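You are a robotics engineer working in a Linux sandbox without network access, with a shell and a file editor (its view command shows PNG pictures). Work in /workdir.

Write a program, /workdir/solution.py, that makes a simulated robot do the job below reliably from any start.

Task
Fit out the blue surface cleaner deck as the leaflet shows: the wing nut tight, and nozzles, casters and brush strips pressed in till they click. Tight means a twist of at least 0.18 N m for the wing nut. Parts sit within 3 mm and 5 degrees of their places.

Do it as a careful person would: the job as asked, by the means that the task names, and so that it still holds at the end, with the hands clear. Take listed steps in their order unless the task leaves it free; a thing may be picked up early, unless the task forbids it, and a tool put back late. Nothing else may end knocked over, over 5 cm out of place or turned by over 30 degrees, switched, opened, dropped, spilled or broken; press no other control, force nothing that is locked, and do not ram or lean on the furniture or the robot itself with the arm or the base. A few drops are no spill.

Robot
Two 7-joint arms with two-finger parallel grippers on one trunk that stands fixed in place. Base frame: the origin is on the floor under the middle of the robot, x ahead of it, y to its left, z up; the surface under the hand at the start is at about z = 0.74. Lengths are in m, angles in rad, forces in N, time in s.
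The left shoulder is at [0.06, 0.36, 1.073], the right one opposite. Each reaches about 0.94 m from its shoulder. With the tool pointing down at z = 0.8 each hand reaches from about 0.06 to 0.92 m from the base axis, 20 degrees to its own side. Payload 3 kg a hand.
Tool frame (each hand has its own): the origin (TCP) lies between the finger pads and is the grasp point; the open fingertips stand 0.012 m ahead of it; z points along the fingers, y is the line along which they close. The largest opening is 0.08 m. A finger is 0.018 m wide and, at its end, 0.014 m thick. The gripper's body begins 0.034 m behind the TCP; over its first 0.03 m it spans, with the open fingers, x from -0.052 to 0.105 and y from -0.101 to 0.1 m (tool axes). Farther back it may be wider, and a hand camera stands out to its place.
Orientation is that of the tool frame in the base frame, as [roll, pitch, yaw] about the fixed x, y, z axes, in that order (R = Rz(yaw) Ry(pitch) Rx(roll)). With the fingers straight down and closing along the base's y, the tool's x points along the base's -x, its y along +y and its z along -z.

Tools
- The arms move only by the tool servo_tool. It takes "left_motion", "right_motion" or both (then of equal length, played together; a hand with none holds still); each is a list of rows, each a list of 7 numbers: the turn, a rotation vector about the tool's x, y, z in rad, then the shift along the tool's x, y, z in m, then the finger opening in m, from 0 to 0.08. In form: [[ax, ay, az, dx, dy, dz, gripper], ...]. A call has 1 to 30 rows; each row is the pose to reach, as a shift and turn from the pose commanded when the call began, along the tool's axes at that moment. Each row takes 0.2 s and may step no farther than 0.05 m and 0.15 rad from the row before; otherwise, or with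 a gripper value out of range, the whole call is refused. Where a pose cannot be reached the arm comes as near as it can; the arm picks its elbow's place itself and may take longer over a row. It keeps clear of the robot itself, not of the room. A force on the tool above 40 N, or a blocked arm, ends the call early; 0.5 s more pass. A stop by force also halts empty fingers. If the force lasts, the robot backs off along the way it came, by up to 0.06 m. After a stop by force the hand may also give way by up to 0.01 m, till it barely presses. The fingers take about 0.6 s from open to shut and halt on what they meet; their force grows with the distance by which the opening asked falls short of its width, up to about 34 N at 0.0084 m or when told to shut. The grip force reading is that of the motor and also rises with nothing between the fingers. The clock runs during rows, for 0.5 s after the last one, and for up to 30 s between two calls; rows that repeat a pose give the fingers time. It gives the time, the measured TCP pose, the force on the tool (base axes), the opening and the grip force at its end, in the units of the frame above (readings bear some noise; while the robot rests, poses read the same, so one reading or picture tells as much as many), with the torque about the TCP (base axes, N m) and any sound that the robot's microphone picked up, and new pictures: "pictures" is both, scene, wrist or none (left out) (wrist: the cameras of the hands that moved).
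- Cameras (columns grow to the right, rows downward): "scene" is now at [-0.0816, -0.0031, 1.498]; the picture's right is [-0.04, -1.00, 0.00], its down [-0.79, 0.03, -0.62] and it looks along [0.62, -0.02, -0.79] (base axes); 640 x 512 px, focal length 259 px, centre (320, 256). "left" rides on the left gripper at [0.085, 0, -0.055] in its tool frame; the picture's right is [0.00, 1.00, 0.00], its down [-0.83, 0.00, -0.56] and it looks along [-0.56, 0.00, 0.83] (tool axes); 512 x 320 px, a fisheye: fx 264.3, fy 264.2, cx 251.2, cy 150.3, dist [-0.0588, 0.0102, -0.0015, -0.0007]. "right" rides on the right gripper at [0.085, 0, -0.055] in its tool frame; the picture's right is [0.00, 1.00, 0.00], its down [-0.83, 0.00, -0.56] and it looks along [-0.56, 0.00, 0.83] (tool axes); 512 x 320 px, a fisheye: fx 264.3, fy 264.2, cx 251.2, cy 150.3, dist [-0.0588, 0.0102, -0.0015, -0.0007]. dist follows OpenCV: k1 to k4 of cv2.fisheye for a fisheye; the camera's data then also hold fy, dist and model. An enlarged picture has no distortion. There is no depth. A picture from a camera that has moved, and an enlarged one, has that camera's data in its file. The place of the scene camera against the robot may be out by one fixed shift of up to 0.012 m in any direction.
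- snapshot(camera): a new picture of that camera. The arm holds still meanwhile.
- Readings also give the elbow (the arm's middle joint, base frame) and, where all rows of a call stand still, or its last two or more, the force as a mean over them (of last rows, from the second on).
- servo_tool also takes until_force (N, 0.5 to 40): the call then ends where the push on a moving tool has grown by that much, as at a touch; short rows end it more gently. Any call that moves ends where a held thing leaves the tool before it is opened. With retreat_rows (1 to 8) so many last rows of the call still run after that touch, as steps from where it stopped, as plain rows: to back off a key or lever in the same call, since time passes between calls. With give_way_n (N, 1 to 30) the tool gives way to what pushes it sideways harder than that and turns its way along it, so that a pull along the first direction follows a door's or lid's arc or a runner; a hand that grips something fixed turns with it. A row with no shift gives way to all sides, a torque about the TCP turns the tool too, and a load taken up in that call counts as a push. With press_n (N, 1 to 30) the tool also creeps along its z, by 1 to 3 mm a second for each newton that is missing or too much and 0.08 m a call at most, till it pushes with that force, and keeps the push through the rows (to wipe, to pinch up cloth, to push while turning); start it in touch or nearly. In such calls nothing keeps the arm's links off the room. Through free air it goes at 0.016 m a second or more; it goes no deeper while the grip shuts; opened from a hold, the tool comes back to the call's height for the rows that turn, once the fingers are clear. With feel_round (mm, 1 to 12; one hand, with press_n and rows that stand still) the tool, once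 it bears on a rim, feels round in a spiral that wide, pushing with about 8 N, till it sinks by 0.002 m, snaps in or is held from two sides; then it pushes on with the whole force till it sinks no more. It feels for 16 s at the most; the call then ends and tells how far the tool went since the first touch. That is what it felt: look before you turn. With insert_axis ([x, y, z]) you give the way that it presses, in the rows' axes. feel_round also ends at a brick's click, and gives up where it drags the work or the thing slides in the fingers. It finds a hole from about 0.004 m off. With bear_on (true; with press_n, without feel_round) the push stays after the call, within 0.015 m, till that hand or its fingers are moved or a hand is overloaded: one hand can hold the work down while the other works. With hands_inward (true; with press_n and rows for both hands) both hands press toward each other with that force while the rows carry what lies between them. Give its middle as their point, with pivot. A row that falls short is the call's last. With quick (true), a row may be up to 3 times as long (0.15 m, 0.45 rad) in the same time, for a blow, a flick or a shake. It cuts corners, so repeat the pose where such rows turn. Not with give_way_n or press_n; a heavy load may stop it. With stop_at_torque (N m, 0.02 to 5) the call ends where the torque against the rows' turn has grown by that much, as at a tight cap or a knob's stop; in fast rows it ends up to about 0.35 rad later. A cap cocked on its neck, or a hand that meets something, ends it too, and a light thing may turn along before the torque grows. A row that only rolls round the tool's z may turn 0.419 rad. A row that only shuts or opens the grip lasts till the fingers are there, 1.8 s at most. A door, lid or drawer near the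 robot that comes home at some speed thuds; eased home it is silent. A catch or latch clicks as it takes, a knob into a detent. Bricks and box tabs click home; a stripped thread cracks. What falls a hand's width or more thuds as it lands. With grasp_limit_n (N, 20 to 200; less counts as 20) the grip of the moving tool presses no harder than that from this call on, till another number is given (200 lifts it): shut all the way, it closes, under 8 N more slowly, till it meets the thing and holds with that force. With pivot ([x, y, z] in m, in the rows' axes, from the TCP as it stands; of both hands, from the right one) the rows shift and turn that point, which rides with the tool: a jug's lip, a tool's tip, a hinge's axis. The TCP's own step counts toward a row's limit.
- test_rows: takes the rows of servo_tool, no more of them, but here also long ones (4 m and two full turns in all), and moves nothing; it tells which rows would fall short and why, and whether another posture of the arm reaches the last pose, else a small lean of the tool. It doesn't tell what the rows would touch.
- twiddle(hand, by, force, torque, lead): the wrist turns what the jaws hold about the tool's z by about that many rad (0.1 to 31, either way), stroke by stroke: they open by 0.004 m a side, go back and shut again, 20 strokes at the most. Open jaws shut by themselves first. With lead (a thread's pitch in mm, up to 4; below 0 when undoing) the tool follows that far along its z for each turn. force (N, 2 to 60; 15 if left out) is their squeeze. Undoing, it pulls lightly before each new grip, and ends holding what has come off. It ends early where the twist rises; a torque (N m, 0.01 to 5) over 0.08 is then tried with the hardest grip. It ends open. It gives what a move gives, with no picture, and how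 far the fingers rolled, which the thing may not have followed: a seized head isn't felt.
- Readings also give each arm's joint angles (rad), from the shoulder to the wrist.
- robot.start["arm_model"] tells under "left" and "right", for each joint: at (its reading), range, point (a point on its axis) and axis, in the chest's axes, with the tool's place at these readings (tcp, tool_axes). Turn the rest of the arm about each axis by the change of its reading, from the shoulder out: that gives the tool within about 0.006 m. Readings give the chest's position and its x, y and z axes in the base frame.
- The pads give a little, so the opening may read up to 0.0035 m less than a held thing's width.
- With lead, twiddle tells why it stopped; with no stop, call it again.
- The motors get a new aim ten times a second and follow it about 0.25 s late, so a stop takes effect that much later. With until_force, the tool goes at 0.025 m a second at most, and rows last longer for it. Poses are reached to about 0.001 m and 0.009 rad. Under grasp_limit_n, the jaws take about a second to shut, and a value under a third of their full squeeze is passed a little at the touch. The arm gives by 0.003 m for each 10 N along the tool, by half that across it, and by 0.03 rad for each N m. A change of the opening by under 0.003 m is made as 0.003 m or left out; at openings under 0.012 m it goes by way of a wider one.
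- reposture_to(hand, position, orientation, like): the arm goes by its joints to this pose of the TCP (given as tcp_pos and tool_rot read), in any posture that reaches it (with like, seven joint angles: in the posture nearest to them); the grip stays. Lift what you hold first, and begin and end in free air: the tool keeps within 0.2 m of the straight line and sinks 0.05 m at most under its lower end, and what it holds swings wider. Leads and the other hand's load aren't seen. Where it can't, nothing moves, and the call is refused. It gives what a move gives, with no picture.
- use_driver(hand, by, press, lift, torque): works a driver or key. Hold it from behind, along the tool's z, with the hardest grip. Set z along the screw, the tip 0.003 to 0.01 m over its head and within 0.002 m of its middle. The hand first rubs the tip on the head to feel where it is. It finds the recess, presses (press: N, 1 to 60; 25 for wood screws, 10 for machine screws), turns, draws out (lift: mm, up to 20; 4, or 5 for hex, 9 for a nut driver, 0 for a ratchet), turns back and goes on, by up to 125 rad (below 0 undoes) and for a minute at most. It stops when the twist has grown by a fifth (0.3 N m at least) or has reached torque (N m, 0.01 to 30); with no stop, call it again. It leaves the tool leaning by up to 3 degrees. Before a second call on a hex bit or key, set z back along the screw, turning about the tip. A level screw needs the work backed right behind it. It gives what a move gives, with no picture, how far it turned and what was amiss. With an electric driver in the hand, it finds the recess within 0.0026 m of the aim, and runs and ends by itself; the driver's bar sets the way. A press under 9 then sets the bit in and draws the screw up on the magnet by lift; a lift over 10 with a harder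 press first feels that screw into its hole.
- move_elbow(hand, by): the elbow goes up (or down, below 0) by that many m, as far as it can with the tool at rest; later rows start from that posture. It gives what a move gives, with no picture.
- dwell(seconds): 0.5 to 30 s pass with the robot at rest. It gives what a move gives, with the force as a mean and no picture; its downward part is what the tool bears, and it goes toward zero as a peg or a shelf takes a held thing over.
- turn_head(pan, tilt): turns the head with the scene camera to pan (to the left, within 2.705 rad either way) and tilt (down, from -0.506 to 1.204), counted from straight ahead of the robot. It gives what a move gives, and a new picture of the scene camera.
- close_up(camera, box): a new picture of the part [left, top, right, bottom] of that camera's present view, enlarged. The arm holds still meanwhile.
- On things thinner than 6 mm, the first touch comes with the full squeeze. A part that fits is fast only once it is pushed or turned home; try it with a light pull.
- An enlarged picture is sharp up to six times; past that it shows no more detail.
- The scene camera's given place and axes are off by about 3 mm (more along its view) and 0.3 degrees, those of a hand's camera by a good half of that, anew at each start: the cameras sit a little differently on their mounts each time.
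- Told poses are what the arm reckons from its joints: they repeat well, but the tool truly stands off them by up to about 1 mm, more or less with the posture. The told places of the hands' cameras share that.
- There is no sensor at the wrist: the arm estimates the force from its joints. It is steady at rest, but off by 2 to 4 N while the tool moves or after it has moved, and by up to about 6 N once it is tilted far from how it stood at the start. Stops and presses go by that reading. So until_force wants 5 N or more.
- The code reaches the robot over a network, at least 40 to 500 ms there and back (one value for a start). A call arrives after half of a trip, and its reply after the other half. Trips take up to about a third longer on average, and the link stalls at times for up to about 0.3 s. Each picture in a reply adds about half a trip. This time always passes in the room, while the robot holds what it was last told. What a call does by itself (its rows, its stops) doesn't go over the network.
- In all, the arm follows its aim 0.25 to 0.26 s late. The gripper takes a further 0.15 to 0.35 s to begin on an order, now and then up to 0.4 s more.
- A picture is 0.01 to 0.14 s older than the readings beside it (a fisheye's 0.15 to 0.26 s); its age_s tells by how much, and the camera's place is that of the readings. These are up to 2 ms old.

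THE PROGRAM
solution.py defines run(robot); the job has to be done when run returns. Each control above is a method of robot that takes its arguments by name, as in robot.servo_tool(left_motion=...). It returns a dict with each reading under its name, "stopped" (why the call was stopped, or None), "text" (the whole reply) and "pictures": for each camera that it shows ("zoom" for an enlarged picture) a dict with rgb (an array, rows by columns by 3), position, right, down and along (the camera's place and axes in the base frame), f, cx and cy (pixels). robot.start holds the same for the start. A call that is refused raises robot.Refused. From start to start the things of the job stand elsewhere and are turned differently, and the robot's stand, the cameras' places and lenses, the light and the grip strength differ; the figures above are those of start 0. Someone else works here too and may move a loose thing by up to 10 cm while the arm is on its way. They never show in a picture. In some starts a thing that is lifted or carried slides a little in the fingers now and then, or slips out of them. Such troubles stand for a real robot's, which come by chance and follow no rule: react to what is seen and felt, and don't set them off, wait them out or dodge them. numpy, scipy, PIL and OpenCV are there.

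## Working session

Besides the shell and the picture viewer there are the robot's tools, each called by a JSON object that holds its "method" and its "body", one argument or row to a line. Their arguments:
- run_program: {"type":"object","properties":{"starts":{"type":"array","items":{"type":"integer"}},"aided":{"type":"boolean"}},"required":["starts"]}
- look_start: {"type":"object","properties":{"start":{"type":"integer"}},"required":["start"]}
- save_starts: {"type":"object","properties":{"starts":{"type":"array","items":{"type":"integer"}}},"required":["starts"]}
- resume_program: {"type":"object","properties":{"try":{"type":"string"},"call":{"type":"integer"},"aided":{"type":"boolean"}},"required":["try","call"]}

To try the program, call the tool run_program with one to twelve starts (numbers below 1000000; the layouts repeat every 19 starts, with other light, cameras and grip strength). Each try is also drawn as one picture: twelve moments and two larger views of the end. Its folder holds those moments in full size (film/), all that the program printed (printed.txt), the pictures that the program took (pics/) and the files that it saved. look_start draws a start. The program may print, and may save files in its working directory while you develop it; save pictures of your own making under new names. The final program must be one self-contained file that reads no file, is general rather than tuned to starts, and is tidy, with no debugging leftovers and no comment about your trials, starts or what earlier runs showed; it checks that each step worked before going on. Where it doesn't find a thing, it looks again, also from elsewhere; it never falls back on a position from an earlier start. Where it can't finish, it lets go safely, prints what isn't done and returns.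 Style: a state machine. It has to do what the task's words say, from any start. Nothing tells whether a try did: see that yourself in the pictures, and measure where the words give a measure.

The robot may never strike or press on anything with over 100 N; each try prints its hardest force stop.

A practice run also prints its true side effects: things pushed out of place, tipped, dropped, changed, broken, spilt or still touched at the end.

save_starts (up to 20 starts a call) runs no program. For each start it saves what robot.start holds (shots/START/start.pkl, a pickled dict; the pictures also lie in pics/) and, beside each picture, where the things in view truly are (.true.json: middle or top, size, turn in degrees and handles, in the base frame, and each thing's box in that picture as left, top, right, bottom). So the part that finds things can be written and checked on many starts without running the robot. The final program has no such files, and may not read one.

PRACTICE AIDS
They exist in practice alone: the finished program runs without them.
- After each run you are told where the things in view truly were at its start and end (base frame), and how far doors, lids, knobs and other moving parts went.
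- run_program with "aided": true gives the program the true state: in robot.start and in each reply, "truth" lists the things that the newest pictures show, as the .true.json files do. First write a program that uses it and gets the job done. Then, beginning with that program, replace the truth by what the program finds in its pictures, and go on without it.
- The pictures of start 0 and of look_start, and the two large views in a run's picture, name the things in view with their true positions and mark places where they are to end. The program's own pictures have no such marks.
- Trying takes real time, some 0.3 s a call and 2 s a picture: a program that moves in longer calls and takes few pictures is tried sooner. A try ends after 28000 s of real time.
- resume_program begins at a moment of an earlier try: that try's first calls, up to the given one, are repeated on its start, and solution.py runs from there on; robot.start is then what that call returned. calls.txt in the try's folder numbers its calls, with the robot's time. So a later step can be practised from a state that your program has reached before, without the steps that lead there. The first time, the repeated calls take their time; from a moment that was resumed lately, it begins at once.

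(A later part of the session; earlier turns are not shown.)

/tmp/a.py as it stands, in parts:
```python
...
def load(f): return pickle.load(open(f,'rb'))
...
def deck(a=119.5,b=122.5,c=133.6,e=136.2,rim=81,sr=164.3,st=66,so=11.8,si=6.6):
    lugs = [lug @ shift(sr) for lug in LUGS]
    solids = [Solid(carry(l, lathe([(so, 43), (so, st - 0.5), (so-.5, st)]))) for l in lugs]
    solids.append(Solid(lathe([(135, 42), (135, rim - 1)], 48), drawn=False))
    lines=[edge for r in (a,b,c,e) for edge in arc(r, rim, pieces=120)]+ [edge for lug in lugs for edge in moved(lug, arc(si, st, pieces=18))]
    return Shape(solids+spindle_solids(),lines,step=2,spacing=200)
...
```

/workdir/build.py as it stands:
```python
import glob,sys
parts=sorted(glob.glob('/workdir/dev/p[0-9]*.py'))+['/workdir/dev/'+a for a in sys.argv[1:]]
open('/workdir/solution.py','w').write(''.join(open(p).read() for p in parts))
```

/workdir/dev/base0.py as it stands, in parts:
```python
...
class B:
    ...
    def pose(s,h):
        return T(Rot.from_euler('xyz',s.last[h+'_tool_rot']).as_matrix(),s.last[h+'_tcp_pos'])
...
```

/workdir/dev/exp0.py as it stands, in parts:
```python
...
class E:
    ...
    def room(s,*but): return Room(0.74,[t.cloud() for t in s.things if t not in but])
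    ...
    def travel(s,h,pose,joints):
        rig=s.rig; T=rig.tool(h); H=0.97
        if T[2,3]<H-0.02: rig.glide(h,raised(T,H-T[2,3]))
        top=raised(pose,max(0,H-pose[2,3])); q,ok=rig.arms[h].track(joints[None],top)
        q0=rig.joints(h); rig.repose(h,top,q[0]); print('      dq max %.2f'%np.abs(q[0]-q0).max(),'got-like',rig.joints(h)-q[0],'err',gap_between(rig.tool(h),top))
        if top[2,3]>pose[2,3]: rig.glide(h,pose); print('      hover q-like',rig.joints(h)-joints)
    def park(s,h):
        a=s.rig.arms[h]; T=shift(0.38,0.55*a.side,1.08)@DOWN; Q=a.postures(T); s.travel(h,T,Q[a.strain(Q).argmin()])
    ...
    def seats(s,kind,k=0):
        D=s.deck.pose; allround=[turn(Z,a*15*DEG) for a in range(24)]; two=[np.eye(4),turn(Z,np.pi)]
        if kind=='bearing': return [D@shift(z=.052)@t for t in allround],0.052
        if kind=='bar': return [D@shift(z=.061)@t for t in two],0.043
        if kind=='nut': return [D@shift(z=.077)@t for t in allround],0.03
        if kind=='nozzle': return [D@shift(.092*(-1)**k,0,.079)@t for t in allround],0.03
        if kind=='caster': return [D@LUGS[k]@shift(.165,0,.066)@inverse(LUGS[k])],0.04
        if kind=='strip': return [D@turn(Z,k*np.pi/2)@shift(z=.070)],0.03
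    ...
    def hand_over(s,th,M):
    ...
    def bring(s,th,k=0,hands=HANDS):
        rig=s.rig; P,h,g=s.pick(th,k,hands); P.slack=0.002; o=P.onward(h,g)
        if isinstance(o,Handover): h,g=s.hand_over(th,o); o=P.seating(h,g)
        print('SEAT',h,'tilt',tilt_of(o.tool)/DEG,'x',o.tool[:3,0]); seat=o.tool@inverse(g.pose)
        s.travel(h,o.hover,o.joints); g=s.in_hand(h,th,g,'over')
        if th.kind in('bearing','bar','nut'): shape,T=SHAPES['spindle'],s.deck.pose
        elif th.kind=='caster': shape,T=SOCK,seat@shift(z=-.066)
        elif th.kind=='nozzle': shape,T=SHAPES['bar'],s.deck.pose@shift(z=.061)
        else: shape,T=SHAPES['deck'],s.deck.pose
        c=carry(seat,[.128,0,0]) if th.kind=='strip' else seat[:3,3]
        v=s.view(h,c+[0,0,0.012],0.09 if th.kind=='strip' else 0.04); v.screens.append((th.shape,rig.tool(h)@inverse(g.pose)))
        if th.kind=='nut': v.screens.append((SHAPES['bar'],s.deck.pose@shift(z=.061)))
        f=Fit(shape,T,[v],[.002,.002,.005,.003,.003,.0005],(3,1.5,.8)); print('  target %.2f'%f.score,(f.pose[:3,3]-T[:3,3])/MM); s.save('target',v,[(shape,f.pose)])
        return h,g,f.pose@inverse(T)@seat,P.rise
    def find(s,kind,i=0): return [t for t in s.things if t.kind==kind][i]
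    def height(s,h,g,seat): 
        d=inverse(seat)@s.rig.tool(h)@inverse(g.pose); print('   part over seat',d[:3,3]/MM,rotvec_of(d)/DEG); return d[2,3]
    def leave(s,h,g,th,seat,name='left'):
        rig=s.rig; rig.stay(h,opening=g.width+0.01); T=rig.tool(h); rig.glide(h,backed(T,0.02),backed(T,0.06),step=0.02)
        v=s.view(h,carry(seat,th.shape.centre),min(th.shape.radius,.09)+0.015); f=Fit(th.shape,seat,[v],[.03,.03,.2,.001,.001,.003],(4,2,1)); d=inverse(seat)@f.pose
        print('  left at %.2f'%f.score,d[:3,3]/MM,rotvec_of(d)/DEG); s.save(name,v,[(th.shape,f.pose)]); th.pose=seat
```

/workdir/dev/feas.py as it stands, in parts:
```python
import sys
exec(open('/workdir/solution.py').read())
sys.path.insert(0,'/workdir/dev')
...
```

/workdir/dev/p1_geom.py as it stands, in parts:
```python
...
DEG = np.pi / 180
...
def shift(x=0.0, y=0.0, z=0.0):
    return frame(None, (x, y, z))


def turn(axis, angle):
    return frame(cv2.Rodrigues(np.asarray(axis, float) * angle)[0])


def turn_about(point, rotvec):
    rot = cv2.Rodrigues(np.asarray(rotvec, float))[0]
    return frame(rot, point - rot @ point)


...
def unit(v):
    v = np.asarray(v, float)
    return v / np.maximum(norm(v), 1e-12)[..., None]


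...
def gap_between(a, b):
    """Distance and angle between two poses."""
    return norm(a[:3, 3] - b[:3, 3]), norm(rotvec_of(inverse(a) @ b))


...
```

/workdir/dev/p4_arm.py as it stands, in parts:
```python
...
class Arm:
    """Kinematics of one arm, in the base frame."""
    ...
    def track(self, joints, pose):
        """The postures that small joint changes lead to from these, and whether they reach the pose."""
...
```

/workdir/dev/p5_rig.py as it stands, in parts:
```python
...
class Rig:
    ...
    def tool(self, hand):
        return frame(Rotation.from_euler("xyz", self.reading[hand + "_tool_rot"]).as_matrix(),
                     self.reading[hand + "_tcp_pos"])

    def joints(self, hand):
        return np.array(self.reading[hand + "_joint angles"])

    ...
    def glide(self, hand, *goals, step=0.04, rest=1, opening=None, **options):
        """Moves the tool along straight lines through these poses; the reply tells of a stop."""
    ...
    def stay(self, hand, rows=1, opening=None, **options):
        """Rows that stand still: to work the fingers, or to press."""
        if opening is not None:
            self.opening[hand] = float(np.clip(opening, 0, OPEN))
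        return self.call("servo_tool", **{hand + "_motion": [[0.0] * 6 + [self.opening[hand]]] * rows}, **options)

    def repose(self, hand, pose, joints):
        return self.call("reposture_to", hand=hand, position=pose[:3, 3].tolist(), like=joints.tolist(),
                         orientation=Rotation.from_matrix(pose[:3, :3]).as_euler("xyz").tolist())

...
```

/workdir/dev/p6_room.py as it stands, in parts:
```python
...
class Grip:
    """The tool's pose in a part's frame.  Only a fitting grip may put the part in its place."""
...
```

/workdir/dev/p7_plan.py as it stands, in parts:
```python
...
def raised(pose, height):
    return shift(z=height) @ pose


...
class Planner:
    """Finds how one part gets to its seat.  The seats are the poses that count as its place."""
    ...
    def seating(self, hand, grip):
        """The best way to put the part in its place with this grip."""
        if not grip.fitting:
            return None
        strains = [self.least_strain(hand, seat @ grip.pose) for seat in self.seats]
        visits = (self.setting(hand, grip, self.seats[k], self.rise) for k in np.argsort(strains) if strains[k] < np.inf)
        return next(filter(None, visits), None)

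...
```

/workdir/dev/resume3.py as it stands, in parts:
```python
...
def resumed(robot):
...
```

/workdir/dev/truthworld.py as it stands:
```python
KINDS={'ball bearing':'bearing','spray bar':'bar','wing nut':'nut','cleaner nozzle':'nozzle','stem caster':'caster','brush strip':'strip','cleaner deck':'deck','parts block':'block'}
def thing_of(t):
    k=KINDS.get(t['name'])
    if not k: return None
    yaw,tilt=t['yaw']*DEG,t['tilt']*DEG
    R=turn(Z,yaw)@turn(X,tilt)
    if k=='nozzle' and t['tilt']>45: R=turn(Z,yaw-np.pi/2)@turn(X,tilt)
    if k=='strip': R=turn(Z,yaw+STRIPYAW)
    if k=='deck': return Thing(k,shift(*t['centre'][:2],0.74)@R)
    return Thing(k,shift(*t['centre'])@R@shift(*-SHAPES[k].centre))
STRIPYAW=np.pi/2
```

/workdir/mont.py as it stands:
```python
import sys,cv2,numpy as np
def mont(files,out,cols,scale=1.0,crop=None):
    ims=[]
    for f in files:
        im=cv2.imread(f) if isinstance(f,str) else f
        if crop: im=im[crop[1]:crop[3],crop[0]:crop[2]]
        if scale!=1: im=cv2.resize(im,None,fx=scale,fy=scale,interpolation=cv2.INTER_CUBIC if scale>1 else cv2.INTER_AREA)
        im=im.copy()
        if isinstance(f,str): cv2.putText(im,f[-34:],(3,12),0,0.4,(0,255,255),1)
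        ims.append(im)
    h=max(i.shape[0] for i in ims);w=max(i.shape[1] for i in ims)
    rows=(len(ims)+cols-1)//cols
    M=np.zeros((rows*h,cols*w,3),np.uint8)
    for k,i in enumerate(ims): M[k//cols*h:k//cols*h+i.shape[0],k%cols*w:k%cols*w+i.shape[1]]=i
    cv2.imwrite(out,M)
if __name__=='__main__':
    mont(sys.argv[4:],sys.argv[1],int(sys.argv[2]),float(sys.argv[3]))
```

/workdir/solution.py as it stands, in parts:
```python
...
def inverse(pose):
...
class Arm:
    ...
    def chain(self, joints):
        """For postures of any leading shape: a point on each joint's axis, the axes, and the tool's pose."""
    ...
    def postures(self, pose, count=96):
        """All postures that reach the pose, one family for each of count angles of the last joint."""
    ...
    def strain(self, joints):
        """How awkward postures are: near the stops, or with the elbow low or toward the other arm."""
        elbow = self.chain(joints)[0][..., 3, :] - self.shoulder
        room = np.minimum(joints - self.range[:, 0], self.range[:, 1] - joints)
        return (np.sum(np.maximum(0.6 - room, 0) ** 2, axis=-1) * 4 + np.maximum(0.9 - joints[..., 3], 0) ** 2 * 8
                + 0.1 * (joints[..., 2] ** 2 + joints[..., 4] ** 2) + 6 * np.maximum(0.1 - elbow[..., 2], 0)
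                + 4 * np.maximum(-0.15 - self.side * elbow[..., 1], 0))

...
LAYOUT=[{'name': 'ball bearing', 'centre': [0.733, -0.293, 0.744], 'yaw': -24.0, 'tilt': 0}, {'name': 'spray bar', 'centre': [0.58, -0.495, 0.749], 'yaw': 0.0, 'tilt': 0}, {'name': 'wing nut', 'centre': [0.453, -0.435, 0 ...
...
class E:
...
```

{"method": "resume_program", "body": {
  "try": "016_start3",
  "call": 114
}}

```text
start 3: the program ran to its end; ended at 331 s after 18 calls; force stops 0; side effects: none; picture: runs/017_start3/film.png
truly, at the start (base frame, m): ball bearing middle [0.733, -0.293, 0.744], turned -24.0 degrees; spray bar middle [0.58, -0.495, 0.749], turned 0.0 degrees; wing nut middle [0.453, -0.435, 0.747], turned 105.0 degrees; cleaner nozzle middle [0.475, -0.378, 0.75], turned -148.0 degrees; cleaner nozzle middle [0.502, -0.449, 0.75], turned 41.0 degrees; stem caster middle [0.456, -0.296, 0.753], turned -1.0 degrees; stem caster middle [0.411, -0.316, 0.753], turned 157.0 degrees; stem caster middle [0.381, -0.425, 0.753], turned -135.0 degrees; stem caster middle [0.495, -0.558, 0.753], turned 154.0 degrees; brush strip middle [0.557, 0.061, 0.758], turned -4.0 degrees; brush strip middle [0.544, 0.131, 0.758], turned 1.0 degrees; brush strip middle [0.59, 0.203, 0.758], turned 6.0 degrees; brush strip middle [0.483, 0.307, 0.758], turned -163.0 degrees; parts block middle [0.595, -0.375, 0.751], turned -90.0 degrees; cleaner deck middle [0.565, -0.12, 0.79], turned -90.0 degrees; new piston middle [0.53, 0.415, 0.772], turned -90.0 degrees
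truly, at the end (base frame, m): ball bearing middle [0.565, -0.119, 0.796], turned 60.0 degrees; spray bar middle [0.565, -0.119, 0.81], turned 89.0 degrees; wing nut middle [0.565, -0.119, 0.827], turned 146.0 degrees; cleaner nozzle middle [0.475, -0.378, 0.75], turned -148.0 degrees; cleaner nozzle middle [0.502, -0.449, 0.75], turned 41.0 degrees; stem caster middle [0.456, -0.296, 0.753], turned -1.0 degrees; stem caster middle [0.411, -0.316, 0.753], turned 157.0 degrees; stem caster middle [0.381, -0.425, 0.753], turned -135.0 degrees; stem caster middle [0.495, -0.558, 0.753], turned 154.0 degrees; brush strip middle [0.557, 0.061, 0.758], turned -4.0 degrees; brush strip middle [0.544, 0.131, 0.758], turned 1.0 degrees; brush strip middle [0.59, 0.203, 0.758], turned 6.0 degrees; brush strip middle [0.483, 0.307, 0.758], turned -163.0 degrees; cleaner deck middle [0.565, -0.119, 0.79], turned -90.0 degrees; parts block middle [0.595, -0.375, 0.751], turned -90.0 degrees; leaflet middle [0.878, -0.098, 0.873], turned -87.0 degrees
    servo_tool left {} dt 5.9 z 0.8357 F [-0.1, -0.2, -0.6] Tz 0.02 w 0.0515 0.0   []
j7 -0.634
    servo_tool left {} dt 1.8 z 0.8357 F [0.1, 1.3, 1.5] Tz -0.08 w 0.0385 34.5   []
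    servo_tool left {} dt 1.8 z 0.8356 F [1.2, 1.2, 1.1] Tz 0.03 w 0.0378 34.1   []
      yaw 80.8 [0.06, -0.14, 0.03]
    servo_tool left {} dt 1.9 z 0.8356 F [0.5, 1.4, 2.5] Tz -0.09 w 0.0356 34.5   []
      yaw 68.8 [0.13, 0.22, -0.09]
    servo_tool left {} dt 1.8 z 0.8354 F [-2.1, -2.9, 1.3] Tz 0.04 w 0.0136 34.0   []
      yaw 57.7 [0.01, -0.25, 0.04]
    servo_tool left {} dt 1.9 z 0.8354 F [-1.8, -5.4, -0.1] Tz 0.02 w 0.0136 33.6   []
      yaw 46.5 [0.22, -0.26, 0.02]
    servo_tool left {} dt 1.8 z 0.8354 F [-1.2, -2.2, -1.8] Tz 0.16 w 0.0136 33.8   []
      yaw 34.9 [0.19, -0.06, 0.16]
    servo_tool left {} dt 1.9 z 0.8355 F [-2.7, 0.6, 0.9] Tz 0.12 w 0.0139 34.0   []
      yaw 23.5 [0.12, -0.12, 0.12]
    servo_tool left {} dt 1.8 z 0.8356 F [-0.7, -1.3, 0.3] Tz 0.0 w 0.0136 33.4   []
      yaw 11.8 [0.17, -0.08, 0.0]
    servo_tool left {} dt 1.9 z 0.8356 F [-1.0, -1.2, 0.2] Tz -0.05 w 0.0136 34.4   []
      yaw 0.6 [0.23, -0.11, -0.05]
    servo_tool left {} dt 1.8 z 0.8356 F [-1.1, -1.6, 1.5] Tz 0.05 w 0.0139 34.6   []
      yaw -10.8 [0.37, -0.01, 0.05]
    servo_tool left {} dt 1.9 z 0.8356 F [-1.6, -0.2, 0.7] Tz 0.29 w 0.0141 34.0   []
      yaw -21.9 [0.13, -0.11, 0.29]
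    servo_tool left {} dt 1.8 z 0.8357 F [1.7, -2.8, -2.2] Tz 0.33 w 0.0143 33.7   []
      yaw -33.3 [0.23, -0.21, 0.33]
    servo_tool left {} dt 1.8 z 0.8357 F [2.4, -3.1, -2.6] Tz 0.62 w 0.0145 34.1   []
      yaw -44.4 [0.28, 0.2, 0.62]
    servo_tool left {} dt 1.9 z 0.8358 F [2.8, -4.4, -1.9] Tz 0.89 w 0.0147 34.4   []
      yaw -55.4 [0.21, -0.54, 0.89]
    servo_tool left {} dt 1.8 z 0.8358 F [5.7, -1.5, -0.1] Tz 1.16 w 0.015 33.9   []
      yaw -66.5 [0.52, 0.32, 1.16]
    servo_tool left {} dt 1.3 z 0.8356 F [0.4, -1.4, -1.3] Tz -0.04 w 0.0519 0.1   []
NUT 0.80 [-0.4398  0.8669  1.6529] -34.950796501463266
```

```bash
cd /workdir; cat > dev/exp1.py <<'E'

def run(robot):
    s=resumed(robot); rig=s.rig; D=s.deck.pose
    s.find('bearing').pose=D@shift(z=.052); s.find('bar').pose=D@shift(z=.061); s.find('nut').pose=D@shift(z=.077)@turn(Z,55*DEG)
    s.park('left')
    def press(h,g,seat):
        for n in (10,15,20,25,30):
            r=rig.stay(h,6,press_n=n); z=s.height(h,g,seat)
            if 'click' in r['text']: break
    th=s.find('nozzle',0); h,g,seat,rise=s.bring(th,0)
    rig.glide(h,raised(seat,0.017)@g.pose,step=0.01,rest=2); s.height(h,g,seat)
    rig.glide(h,raised(seat,-0.002)@g.pose,until_force=7); s.height(h,g,seat); press(h,g,seat)
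    s.leave(h,g,th,seat); s.park(h)
    th=s.find('caster',3); h,g,seat,rise=s.bring(th,0)
    rig.glide(h,raised(seat,0.022)@g.pose,step=0.01,rest=2); s.height(h,g,seat)
    rig.glide(h,raised(seat,-0.002)@g.pose,until_force=7); s.height(h,g,seat); press(h,g,seat)
    rig.glide(h,rig.tool(h)@turn(Z,0.3),step=0.005,stop_at_torque=0.3)
    s.leave(h,g,th,seat); s.park(h)
    th=s.find('strip',2); h,g,seat,rise=s.bring(th,2,('left',))
    rig.glide(h,raised(seat,0.015)@g.pose,step=0.01,rest=2); s.height(h,g,seat)
    rig.glide(h,raised(seat,-0.012)@g.pose,until_force=7); s.height(h,g,seat); press(h,g,seat)
    s.leave(h,g,th,seat)
E
python build.py truthworld.py lay0.py exp0.py resume3.py exp1.py; tail -1 runs/017_start3/calls.txt
```

```text
132 331.3 s close_up
```

{"method": "resume_program", "body": {
  "try": "017_start3",
  "call": 132
}}

```text
start 3: the program crashed; ended at 427 s after 58 calls; force stops 0; side effects: sc caster3 is still touched; picture: runs/018_start3/film.png
truly, at the start (base frame, m): ball bearing middle [0.733, -0.293, 0.744], turned -24.0 degrees; spray bar middle [0.58, -0.495, 0.749], turned 0.0 degrees; wing nut middle [0.453, -0.435, 0.747], turned 105.0 degrees; cleaner nozzle middle [0.475, -0.378, 0.75], turned -148.0 degrees; cleaner nozzle middle [0.502, -0.449, 0.75], turned 41.0 degrees; stem caster middle [0.456, -0.296, 0.753], turned -1.0 degrees; stem caster middle [0.411, -0.316, 0.753], turned 157.0 degrees; stem caster middle [0.381, -0.425, 0.753], turned -135.0 degrees; stem caster middle [0.495, -0.558, 0.753], turned 154.0 degrees; brush strip middle [0.557, 0.061, 0.758], turned -4.0 degrees; brush strip middle [0.544, 0.131, 0.758], turned 1.0 degrees; brush strip middle [0.59, 0.203, 0.758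], turned 6.0 degrees; brush strip middle [0.483, 0.307, 0.758], turned -163.0 degrees; parts block middle [0.595, -0.375, 0.751], turned -90.0 degrees; cleaner deck middle [0.565, -0.12, 0.79], turned -90.0 degrees; new piston middle [0.53, 0.415, 0.772], turned -90.0 degrees
truly, at the end (base frame, m): ball bearing middle [0.566, -0.12, 0.796], turned 60.0 degrees; spray bar middle [0.566, -0.12, 0.81], turned 90.0 degrees; wing nut middle [0.566, -0.12, 0.827], turned 146.0 degrees; cleaner nozzle middle [0.565, -0.212, 0.82], turned 134.0 degrees; cleaner nozzle middle [0.502, -0.449, 0.75], turned 41.0 degrees; stem caster middle [0.456, -0.296, 0.753], turned -1.0 degrees; stem caster middle [0.411, -0.316, 0.753], turned 157.0 degrees; stem caster middle [0.381, -0.425, 0.753], turned -135.0 degrees; stem caster middle [0.466, 0.006, 0.976], turned -174.0 degrees; brush strip middle [0.557, 0.061, 0.758], turned -4.0 degrees; brush strip middle [0.544, 0.131, 0.758], turned 1.0 degrees; brush strip middle [0.59, 0.203, 0.758], turned 6.0 degrees; brush strip middle [0.483, 0.307, 0.758], turned -163.0 degrees; cleaner deck middle [0.566, -0.12, 0.79], turned -90.0 degrees; parts block middle [0.595, -0.375, 0.751], turned -90.0 degrees; leaflet middle [0.878, -0.098, 0.873], turned -87.0 degrees
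 -1.3606 -1.052 ]
HANDOVER right z [ 0.5043  0.157  -0.8492] taker z [-0.3851 -0.909  -0.1592] spot [0.    0.    0.027] room 0.013088438993692398 taker in part [[-0.866  0.    -0.5  ]
 [ 0.     1.     0.   ]
 [ 0.5    0.    -0.866]]
    servo_tool right {} dt 2.0 z 0.9698 F [0.6, 1.5, -2.1] Tz 0.11 w 0.0088 33.9   []
    reposture_to right {'hand': 'right'} dt 4.0 z 0.9832 F [0.6, 1.8, -1.6] Tz 0.05 w 0.0088 34.2   []
      dq max 1.68 got-like [-0.2773  0.0001  0.2827  0.0015  0.024  -0.0003 -0.0125] err (np.float64(0.0007448175335675874), np.float64(0.006108161578632667))
  in hand giver score 0.68 shift [ 0.0943 -0.0692 -0.0393] rot [ 0.0257 -0.0367 -0.3952]
    reposture_to left {'hand': 'left'} dt 4.0 z 0.9870 F [1.1, -0.1, 1.4] Tz -0.23 w 0.0308 0.1   []
      dq max 2.19 got-like [ 0.0438 -0.007  -0.0456 -0.0027  0.0073  0.0093  0.0005] err (np.float64(0.0007631798849007179), np.float64(0.004841154659443644))
  taker sees 0.74 [ 0.9883  1.5775 -0.3878] [-0.32   -0.2903 -0.7578]
    servo_tool left {} dt 1.7 z 0.9816 F [2.9, 0.1, 2.2] Tz -0.49 w 0.0359 0.1   []
    servo_tool left {'until_force': 10} dt 2.1 z 0.9775 F [1.5, 0.6, 3.2] Tz -0.41 w 0.0359 0.1   []
      at [ 0.6216  0.203  -0.1218]
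    servo_tool left {} dt 1.2 z 0.9775 F [1.6, 0.8, 3.3] Tz -0.37 w 0.0235 34.6   []
   giver force [-0.7  3.6 -1.1]
    servo_tool right {} dt 1.1 z 0.9833 F [-0.7, 3.4, -0.8] Tz -0.09 w 0.0187 0.1   []
    servo_tool right {} dt 1.8 z 1.0517 F [-2.1, 1.2, -1.3] Tz -0.08 w 0.0187 0.0   []
  in hand taken score 0.74 shift [-0.052  -0.0383 -0.4952] rot [ 0.3415 -1.4034  0.0523]
    reposture_to right {'hand': 'right'} dt 3.0 z 1.0795 F [-0.8, 0.5, -0.3] Tz -0.08 w 0.0187 0.0   []
      dq max 1.14 got-like [-0.0009 -0.0017  0.0034  0.0022  0.0016 -0.0039  0.0032] err (np.float64(0.0006708203932500947), np.float64(0.0024648785975559685))
Traceback (most recent call last):
  File "solution.py", line 1201, in run
    th=s.find('caster',3); h,g,seat,rise=s.bring(th,0)
                                         ~~~~~~~^^^^^^
  File "solution.py", line 1157, in bring
    print('SEAT',h,'tilt',tilt_of(o.tool)/DEG,'x',o.tool[:3,0]); seat=o.tool@inverse(g.pose)
                                  ^^^^^^
AttributeError: 'NoneType' object has no attribute 'tool'
```

```bash
cd /workdir; cut -c1-230 runs/018_start3/printed.txt | grep -v "dq max\|hover q\|reposture" | sed -n '1,52p'; python mont.py v/a.png 5 0.6 runs/018_start3/[01]*.png
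```

```text
    servo_tool left {} dt 1.7 z 0.9702 F [-0.2, -0.6, -1.3] Tz -0.09 w 0.0519 0.0   []
PICK nozzle 7 cost 2.3956430117703946 t 0.38773226737976074 0.9775903224945068
   right tilt 14.999999999999995 spot [ 0.     0.    -0.007] x [-0.8192 -0.5119 -0.2588] open 0.025
    servo_tool right {} dt 1.6 z 0.8127 F [0.5, 1.8, -0.6] Tz 0.01 w 0.0495 0.1   []
  fit score 0.85 [0.5244 0.2709 0.1797] [ 0.0836 -0.1243  0.7447]
    servo_tool right {} dt 2.0 z 0.7745 F [-0.5, 1.4, -1.1] Tz 0.0 w 0.0244 0.0   []
    servo_tool right {'until_force': 10} dt 1.6 z 0.7544 F [-0.3, 0.5, -0.3] Tz 0.16 w 0.0244 0.0   []
      at [0.4517 0.9657 0.2445]
    servo_tool right {} dt 1.2 z 0.7542 F [0.0, 0.9, -0.1] Tz 0.16 w 0.0077 33.6   []
    servo_tool right {} dt 1.7 z 0.8128 F [0.0, 2.3, -0.3] Tz 0.03 w 0.0077 33.7   []
  in hand held score 0.49 shift [-1.2296 -0.1145  0.0211] rot [-0.1416 -3.1462 -1.4924]
HANDOVER right z [ 0.2254  0.3271 -0.9177] taker z [-0.5592 -0.8041 -0.2016] spot [0.    0.    0.007] room 0.003951114004850388 taker in part [[ 0. -1.  0.]
 [-1. -0. -0.]
 [ 0.  0. -1.]]
    servo_tool right {} dt 2.2 z 0.9701 F [0.6, 1.3, -1.7] Tz 0.1 w 0.0077 34.1   []
  in hand giver score 0.48 shift [-1.0158  0.0882  0.2609] rot [-0.0271  0.0061 -0.1777]
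  taker sees 0.77 [-1.9748 -1.7606  0.1351] [-1.3748  0.9463 -0.0788]
    servo_tool left {} dt 1.7 z 0.9888 F [0.6, 1.9, 1.4] Tz -0.13 w 0.033 0.0   []
    servo_tool left {'until_force': 10} dt 2.3 z 0.9823 F [1.3, 0.1, 4.3] Tz -0.31 w 0.033 0.0   []
      at [ 0.6976  0.1769 -0.0782]
    servo_tool left {} dt 1.3 z 0.9822 F [0.5, 0.5, 3.9] Tz -0.36 w 0.0198 33.8   []
   giver force [1.1 1.6 0.7]
    servo_tool right {} dt 1.2 z 0.9818 F [0.5, 2.3, 0.5] Tz 0.04 w 0.0176 0.0   []
    servo_tool right {} dt 1.8 z 1.0550 F [-0.3, 1.0, -2.5] Tz 0.01 w 0.0176 0.1   []
  in hand taken score 0.64 shift [-0.1422 -0.0981 -2.3922] rot [ 0.9237 -1.9482  0.0008]
SEAT left tilt 2.1560268453152793 x [ 0.7069 -0.7065  0.034 ]
    servo_tool left {} dt 1.5 z 0.8607 F [-1.6, -1.2, -0.9] Tz 0.05 w 0.0198 34.4   []
  in hand over score 0.65 shift [-0.5161 -0.0339  0.385 ] rot [-0.1026  0.4201 -0.0144]
  target 0.22 [-0.4247  0.3683 -0.0883]
    servo_tool left {} dt 1.9 z 0.8480 F [-0.9, -0.8, 0.6] Tz -0.02 w 0.0198 34.1   []
   part over seat [ 0.148  -0.7727 16.8957] [-0.1429 -0.0952 -0.1107]
    servo_tool left {'until_force': 7} dt 1.2 z 0.8435 F [0.9, -0.2, 1.5] Tz -0.01 w 0.0198 34.3 STOP stopped in row 1 (left hand): the force on the tool changed by as much as was asked; the commanded pose now li []
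   part over seat [ 0.5269  0.1453 12.3955] [-0.1431 -0.2098 -0.1075]
    servo_tool left {'press_n': 10} dt 1.9 z 0.8385 F [-1.7, 1.7, 6.5] Tz 0.11 w 0.0198 34.3   []
   part over seat [0.3141 0.1107 7.3965] [ 0.0289 -0.2099 -0.0506]
    servo_tool left {'press_n': 15} dt 1.8 z 0.8366 F [-4.7, 7.1, 14.4] Tz 0.27 w 0.0198 34.0   []
   part over seat [ 0.1963 -0.0064  5.4974] [ 0.1436 -0.3245  0.0094]
    servo_tool left {'press_n': 20} dt 1.8 z 0.8324 F [-7.1, 7.2, 20.3] Tz 0.09 w 0.0198 33.9   ['heard: snap']
   part over seat [ 0.4548 -0.3514  1.2956] [-0.1431 -0.2098 -0.1075]
    servo_tool left {'press_n': 25} dt 1.9 z 0.8323 F [-6.4, 8.0, 24.7] Tz 0.1 w 0.0198 34.1   []
   part over seat [ 0.4781 -0.6831  1.1945] [-0.372  -0.3244  0.0109]
    servo_tool left {'press_n': 30} dt 1.9 z 0.8322 F [-8.3, 10.0, 29.7] Tz 0.1 w 0.0198 33.9   []
   part over seat [ 0.5487 -0.7783  1.094 ] [-0.4866 -0.3244  0.0113]
    servo_tool left {} dt 2.1 z 0.8324 F [-0.8, 0.0, 2.1] Tz 0.13 w 0.0308 0.2   []
    servo_tool left {} dt 1.4 z 0.8770 F [0.6, -0.6, -0.4] Tz -0.12 w 0.0308 0.1   []
  left at 0.91 [ 0.7036 -0.6092  1.38  ] [ 0.687   0.0692 -0.1606]
    servo_tool left {} dt 1.7 z 0.9708 F [-0.5, -0.9, -0.4] Tz 0.01 w 0.0308 0.2   []
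PICK caster 46 cost 5.1867252711607 t 0.4291512966156006 0.5318596363067627
   right tilt 13.00000000000008 spot [ 0.    0.   -0.01] x [-0.4271 -0.8758 -0.225 ] open 0.026000000000000002
    servo_tool right {} dt 1.7 z 0.8146 F [-0.1, 0.5, -2.5] Tz 0.04 w 0.0176 0.0   []
  fit score 0.72 [ 0.0921  0.2216 -0.1462] [-0.3237  0.3714  0.44  ]
    servo_tool right {} dt 1.9 z 0.7750 F [-0.6, -0.3, -0.3] Tz 0.15 w 0.0257 0.0   []
```

View /workdir/v/a.png

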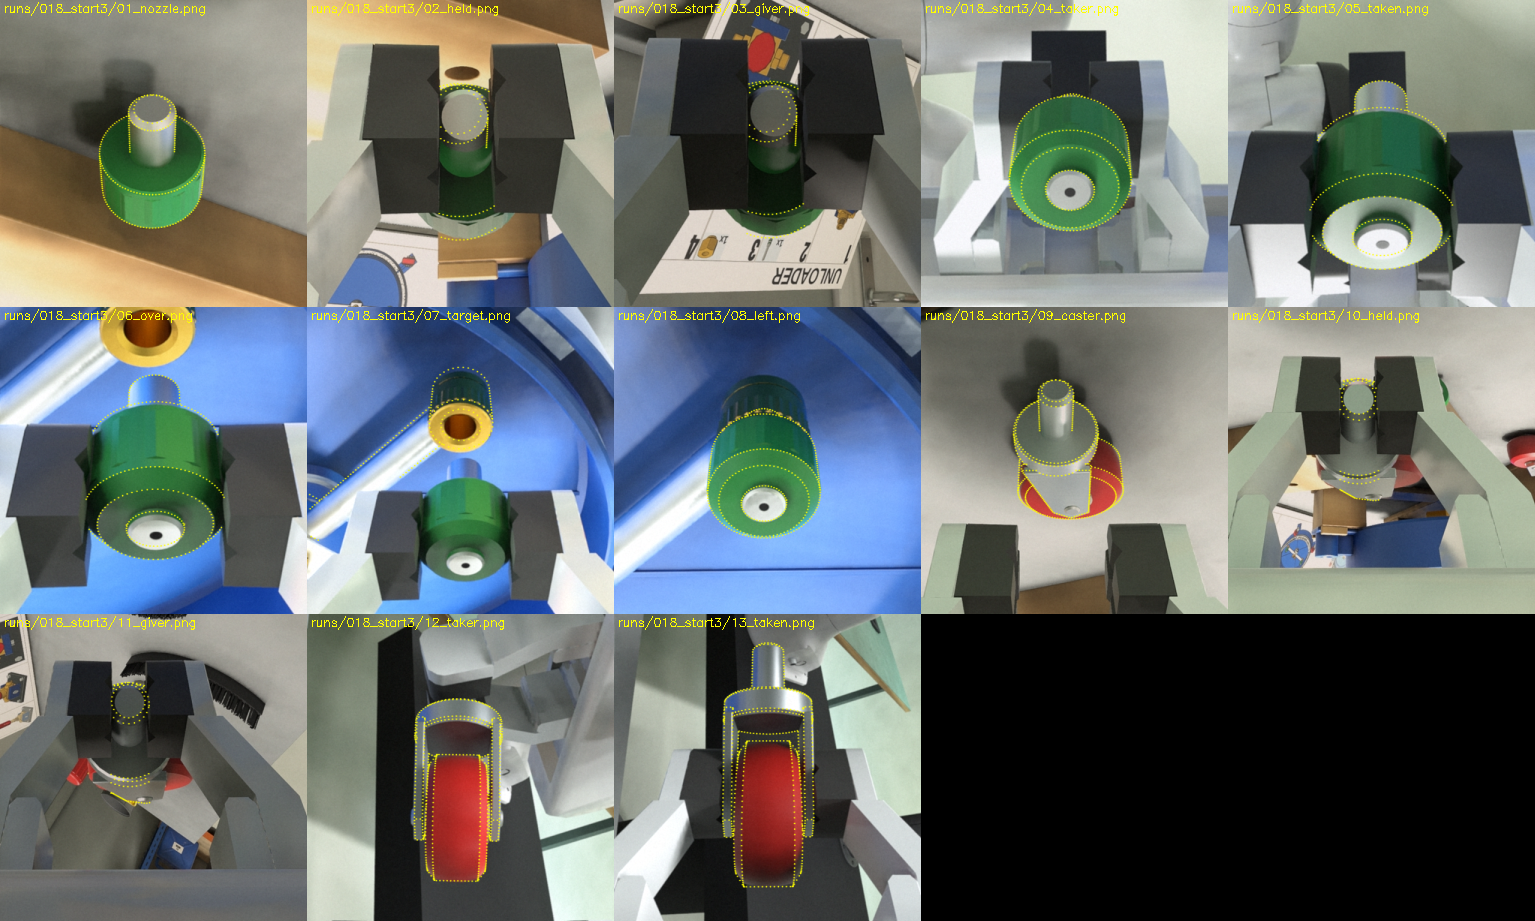

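```bash
cd /workdir; python - <<'E'
s=open('dev/exp0.py').read()
s=s.replace("h,g=s.hand_over(th,o); o=P.seating(h,g)\n        print","h,g=s.hand_over(th,o)\n        return s.deliver(th,P,h,g)\n    def deliver(s,th,P,h,g):\n        rig=s.rig; Arm.MARGIN=0.03; P.postures={}; o=P.seating(h,g); Arm.MARGIN=0.12\n        print")
open('dev/exp0.py','w').write(s)
import pickle,numpy as np
d=pickle.load(open('runs/018_start3/13_taken.pkl','rb'))
g=np.linalg.inv(d['items'][0])@d['tool']['left']
open('dev/exp1.py','w').write('''
def run(robot):
    s=resumed(robot); rig=s.rig; D=s.deck.pose
    s.find('bearing').pose=D@shift(z=.052); s.find('bar').pose=D@shift(z=.061); s.find('nut').pose=D@shift(z=.077)@turn(Z,55*DEG)
    s.find('nozzle').pose=D@shift(.092,0,.079)
    def press(h,g,seat):
        ax=(rig.tool(h)[:3,:3].T@-Z).tolist()
        for n in (10,15,20,25,30):
            r=rig.stay(h,6,press_n=n,insert_axis=ax); z=s.height(h,g,seat)
            if 'heard' in r['text']: break
    th=s.find('caster',3); g=Grip(np.array(%r),np.array([0,0,.027]),.0234,0,True)
    P=Planner(rig.arms,s.room(th),th.kind,*s.seats(th.kind,0)); P.slack=.002
    h,g,seat,rise=s.deliver(th,P,'left',g)
    rig.glide(h,raised(seat,0.022)@g.pose,step=0.01,rest=2); s.height(h,g,seat)
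    rig.glide(h,raised(seat,-0.002)@g.pose,until_force=7); s.height(h,g,seat); press(h,g,seat)
    rig.glide(h,turn_about(seat[:3,3],Z*0.25)@rig.tool(h),step=0.005,stop_at_torque=0.4); s.height(h,g,seat)
    s.leave(h,g,th,seat)
    th=s.find('strip',2); h,g,seat,rise=s.bring(th,2,('left',))
    rig.glide(h,raised(seat,0.015)@g.pose,step=0.01,rest=2); s.height(h,g,seat)
    rig.glide(h,raised(seat,-0.012)@g.pose,until_force=7); s.height(h,g,seat); press(h,g,seat)
    s.leave(h,g,th,seat)
'''%g.tolist())
E
python build.py truthworld.py lay0.py exp0.py resume3.py exp1.py; tail -1 runs/018_start3/calls.txt
```

```text
190 426.9 s reposture_to
```

{"method": "resume_program", "body": {
  "try": "018_start3",
  "call": 190
}}

```text
start 3: the program crashed; ended at 427 s after 1 calls; force stops 0; side effects: sc caster3 is still touched; picture: runs/019_start3/film.png
truly, at the start (base frame, m): ball bearing middle [0.733, -0.293, 0.744], turned -24.0 degrees; spray bar middle [0.58, -0.495, 0.749], turned 0.0 degrees; wing nut middle [0.453, -0.435, 0.747], turned 105.0 degrees; cleaner nozzle middle [0.475, -0.378, 0.75], turned -148.0 degrees; cleaner nozzle middle [0.502, -0.449, 0.75], turned 41.0 degrees; stem caster middle [0.456, -0.296, 0.753], turned -1.0 degrees; stem caster middle [0.411, -0.316, 0.753], turned 157.0 degrees; stem caster middle [0.381, -0.425, 0.753], turned -135.0 degrees; stem caster middle [0.495, -0.558, 0.753], turned 154.0 degrees; brush strip middle [0.557, 0.061, 0.758], turned -4.0 degrees; brush strip middle [0.544, 0.131, 0.758], turned 1.0 degrees; brush strip middle [0.59, 0.203, 0.758], turned 6.0 degrees; brush strip middle [0.483, 0.307, 0.758], turned -163.0 degrees; parts block middle [0.595, -0.375, 0.751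], turned -90.0 degrees; cleaner deck middle [0.565, -0.12, 0.79], turned -90.0 degrees; new piston middle [0.53, 0.415, 0.772], turned -90.0 degrees
truly, at the end (base frame, m): ball bearing middle [0.566, -0.12, 0.796], turned 60.0 degrees; spray bar middle [0.566, -0.12, 0.81], turned 90.0 degrees; wing nut middle [0.566, -0.12, 0.827], turned 146.0 degrees; cleaner nozzle middle [0.565, -0.212, 0.82], turned 134.0 degrees; cleaner nozzle middle [0.502, -0.449, 0.75], turned 41.0 degrees; stem caster middle [0.456, -0.296, 0.753], turned -1.0 degrees; stem caster middle [0.411, -0.316, 0.753], turned 157.0 degrees; stem caster middle [0.381, -0.425, 0.753], turned -135.0 degrees; stem caster middle [0.466, 0.006, 0.976], turned -174.0 degrees; brush strip middle [0.557, 0.061, 0.758], turned -4.0 degrees; brush strip middle [0.544, 0.131, 0.758], turned 1.0 degrees; brush strip middle [0.59, 0.203, 0.758], turned 6.0 degrees; brush strip middle [0.483, 0.307, 0.758], turned -163.0 degrees; cleaner deck middle [0.566, -0.12, 0.79], turned -90.0 degrees; parts block middle [0.595, -0.375, 0.751], turned -90.0 degrees; leaflet middle [0.878, -0.098, 0.873], turned -87.0 degrees
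SEAT left tilt 28.598334648621957 x [-0.001   0.878  -0.4786]
Traceback (most recent call last):
  File "solution.py", line 1203, in run
    h,g,seat,rise=s.deliver(th,P,'left',g)
                  ~~~~~~~~~^^^^^^^^^^^^^^^
  File "solution.py", line 1161, in deliver
    s.travel(h,o.hover,o.joints); g=s.in_hand(h,th,g,'over')
    ~~~~~~~~^^^^^^^^^^^^^^^^^^^^
  File "solution.py", line 1104, in travel
    q0=rig.joints(h); rig.repose(h,top,q[0]); print('      dq max %.2f'%np.abs(q[0]-q0).max(),'got-like',rig.joints(h)-q[0],'err',gap_between(rig.tool(h),top))
                      ~~~~~~~~~~^^^^^^^^^^^^
  File "solution.py", line 668, in repose
    return self.call("reposture_to", hand=hand, position=pose[:3, 3].tolist(), like=joints.tolist(),
           ~~~~~~~~~^^^^^^^^^^^^^^^^^^^^^^^^^^^^^^^^^^^^^^^^^^^^^^^^^^^^^^^^^^^^^^^^^^^^^^^^^^^^^^^^
  File "solution.py", line 1088, in logged
    t=s.rig.reading['clock']; r=call(c,**k)
                                ~~~~^^^^^^^
  File "solution.py", line 625, in call
    reply = getattr(self.robot, control)(**arguments)
Refused: it found no way there; nothing moved
```

```bash
cd /workdir; python - <<'E'
s=open('dev/exp0.py').read()
s=s.replace("        top=raised(pose,max(0,H-pose[2,3])); q,ok=rig.arms[h].track(joints[None],top)\n","""        for back in (0,.04,.08):
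            top=shift(*back*unit((rig.arms[h].shoulder-pose[:3,3])*[1,1,0]))@raised(pose,max(0,H-pose[2,3])); q,ok=rig.arms[h].track(joints[None],top)
            if ok[0]: break
""")
open('dev/exp0.py','w').write(s)
E
python build.py truthworld.py lay0.py exp0.py resume3.py exp1.py
```

```text
(no output)
```

{"method": "resume_program", "body": {
  "try": "018_start3",
  "call": 190
}}

```text
start 3: the program crashed; ended at 427 s after 1 calls; force stops 0; side effects: sc caster3 is still touched; picture: runs/020_start3/film.png
truly, at the start (base frame, m): ball bearing middle [0.733, -0.293, 0.744], turned -24.0 degrees; spray bar middle [0.58, -0.495, 0.749], turned 0.0 degrees; wing nut middle [0.453, -0.435, 0.747], turned 105.0 degrees; cleaner nozzle middle [0.475, -0.378, 0.75], turned -148.0 degrees; cleaner nozzle middle [0.502, -0.449, 0.75], turned 41.0 degrees; stem caster middle [0.456, -0.296, 0.753], turned -1.0 degrees; stem caster middle [0.411, -0.316, 0.753], turned 157.0 degrees; stem caster middle [0.381, -0.425, 0.753], turned -135.0 degrees; stem caster middle [0.495, -0.558, 0.753], turned 154.0 degrees; brush strip middle [0.557, 0.061, 0.758], turned -4.0 degrees; brush strip middle [0.544, 0.131, 0.758], turned 1.0 degrees; brush strip middle [0.59, 0.203, 0.758], turned 6.0 degrees; brush strip middle [0.483, 0.307, 0.758], turned -163.0 degrees; parts block middle [0.595, -0.375, 0.751], turned -90.0 degrees; cleaner deck middle [0.565, -0.12, 0.79], turned -90.0 degrees; new piston middle [0.53, 0.415, 0.772], turned -90.0 degrees
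truly, at the end (base frame, m): ball bearing middle [0.566, -0.12, 0.796], turned 60.0 degrees; spray bar middle [0.566, -0.12, 0.81], turned 90.0 degrees; wing nut middle [0.566, -0.12, 0.827], turned 146.0 degrees; cleaner nozzle middle [0.565, -0.212, 0.82], turned 134.0 degrees; cleaner nozzle middle [0.502, -0.449, 0.75], turned 41.0 degrees; stem caster middle [0.456, -0.296, 0.753], turned -1.0 degrees; stem caster middle [0.411, -0.316, 0.753], turned 157.0 degrees; stem caster middle [0.381, -0.425, 0.753], turned -135.0 degrees; stem caster middle [0.466, 0.006, 0.976], turned -174.0 degrees; brush strip middle [0.557, 0.061, 0.758], turned -4.0 degrees; brush strip middle [0.544, 0.131, 0.758], turned 1.0 degrees; brush strip middle [0.59, 0.203, 0.758], turned 6.0 degrees; brush strip middle [0.483, 0.307, 0.758], turned -163.0 degrees; cleaner deck middle [0.566, -0.12, 0.79], turned -90.0 degrees; parts block middle [0.595, -0.375, 0.751], turned -90.0 degrees; leaflet middle [0.878, -0.098, 0.873], turned -87.0 degrees
SEAT left tilt 28.598334648621957 x [-0.001   0.878  -0.4786]
Traceback (most recent call last):
  File "solution.py", line 1205, in run
    h,g,seat,rise=s.deliver(th,P,'left',g)
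                  ~~~~~~~~~^^^^^^^^^^^^^^^
  File "solution.py", line 1163, in deliver
    s.travel(h,o.hover,o.joints); g=s.in_hand(h,th,g,'over')
    ~~~~~~~~^^^^^^^^^^^^^^^^^^^^
  File "solution.py", line 1106, in travel
    q0=rig.joints(h); rig.repose(h,top,q[0]); print('      dq max %.2f'%np.abs(q[0]-q0).max(),'got-like',rig.joints(h)-q[0],'err',gap_between(rig.tool(h),top))
                      ~~~~~~~~~~^^^^^^^^^^^^
  File "solution.py", line 668, in repose
    return self.call("reposture_to", hand=hand, position=pose[:3, 3].tolist(), like=joints.tolist(),
           ~~~~~~~~~^^^^^^^^^^^^^^^^^^^^^^^^^^^^^^^^^^^^^^^^^^^^^^^^^^^^^^^^^^^^^^^^^^^^^^^^^^^^^^^^
  File "solution.py", line 1088, in logged
    t=s.rig.reading['clock']; r=call(c,**k)
                                ~~~~^^^^^^^
  File "solution.py", line 625, in call
    reply = getattr(self.robot, control)(**arguments)
Refused: it found no way there; nothing moved
```

```bash
cd /workdir; cat > /tmp/t.py <<'E'
exec(open('/workdir/solution.py').read())
class R: start=pickle.load(open('/workdir/shots/3/start.pkl','rb'))
s=E(R,LAYOUT); rig=s.rig; A=rig.arms['left']
d=pickle.load(open('runs/018_start3/13_taken.pkl','rb')); T=d['tool']['left']
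Q=A.postures(T); q0=Q[A.strain(Q).argmin()]
g=Grip(inverse(d['items'][0])@T,np.array([0,0,.027]),.0234,0,True); th=s.find('caster',3)
P=Planner(rig.arms,s.room(th),th.kind,*s.seats(th.kind,0)); P.slack=.002; Arm.MARGIN=.03
o=P.seating('left',g); print(q0,o.joints,o.cost)
top=raised(o.hover,.97-o.hover[2,3]); q,ok=A.track(o.joints[None],top); print(q,ok)
print(A.chain(np.linspace(q0,q[0],8))[2][:,:3,3])
E
python /tmp/t.py
```

```text
[-0.3605  0.4019  0.7165  2.2328  1.2585  1.2857  1.6551] [ 0.5448  1.2548  0.3871  0.7381  0.0413  0.8652 -0.9773] 3.4537979754430106
[[ 0.5416  1.1291  0.3898  0.7197  0.0404  0.9997 -0.9276]] [ True]
[[ 0.4705  0.0194  0.9774]
 [ 0.5088 -0.0146  0.9812]
 [ 0.5475 -0.0488  0.9794]
 [ 0.5852 -0.084   0.974 ]
 [ 0.6199 -0.1202  0.9674]
 [ 0.6494 -0.1578  0.9626]
 [ 0.6709 -0.1967  0.9626]
 [ 0.6816 -0.2371  0.97  ]]
```

```bash
cd /workdir; cp dev/exp1.py dev/exp1_keep.py; python - <<'E'
s=open('dev/exp1.py').read()
s=s.replace("    h,g,seat,rise=s.deliver(","""    Arm.MARGIN=.03; o=P.seating('left',g); A=rig.arms['left']; top=raised(o.hover,.97-o.hover[2,3]); q=A.track(o.joints[None],top)[0][0]; q0=rig.joints('left'); print(q0,q)
    for f in (1,.9,.8,.6,.4):
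        qq=q0+f*(q-q0)
        try: rig.repose('left',A.chain(qq)[2],qq); print('OK',f,rig.joints('left')-qq); break
        except robot.Refused as e: print(f,e)
    try: rig.repose('left',top,q); print('OK rest')
    except robot.Refused as e: print('rest',e); rig.glide('left',top); print(gap_between(rig.tool('left'),top),rig.joints('left'))
    rig.glide('left',o.hover); print(gap_between(rig.tool('left'),o.hover),rig.joints('left'))
    s.travel=lambda *a,t=s.travel: None if gap_between(rig.tool(a[0]),a[1])[0]<.01 else t(*a)
    h,g,seat,rise=s.deliver(""")
open('dev/exp1.py','w').write(s)
E
python build.py truthworld.py lay0.py exp0.py resume3.py exp1.py
```

```text
(no output)
```

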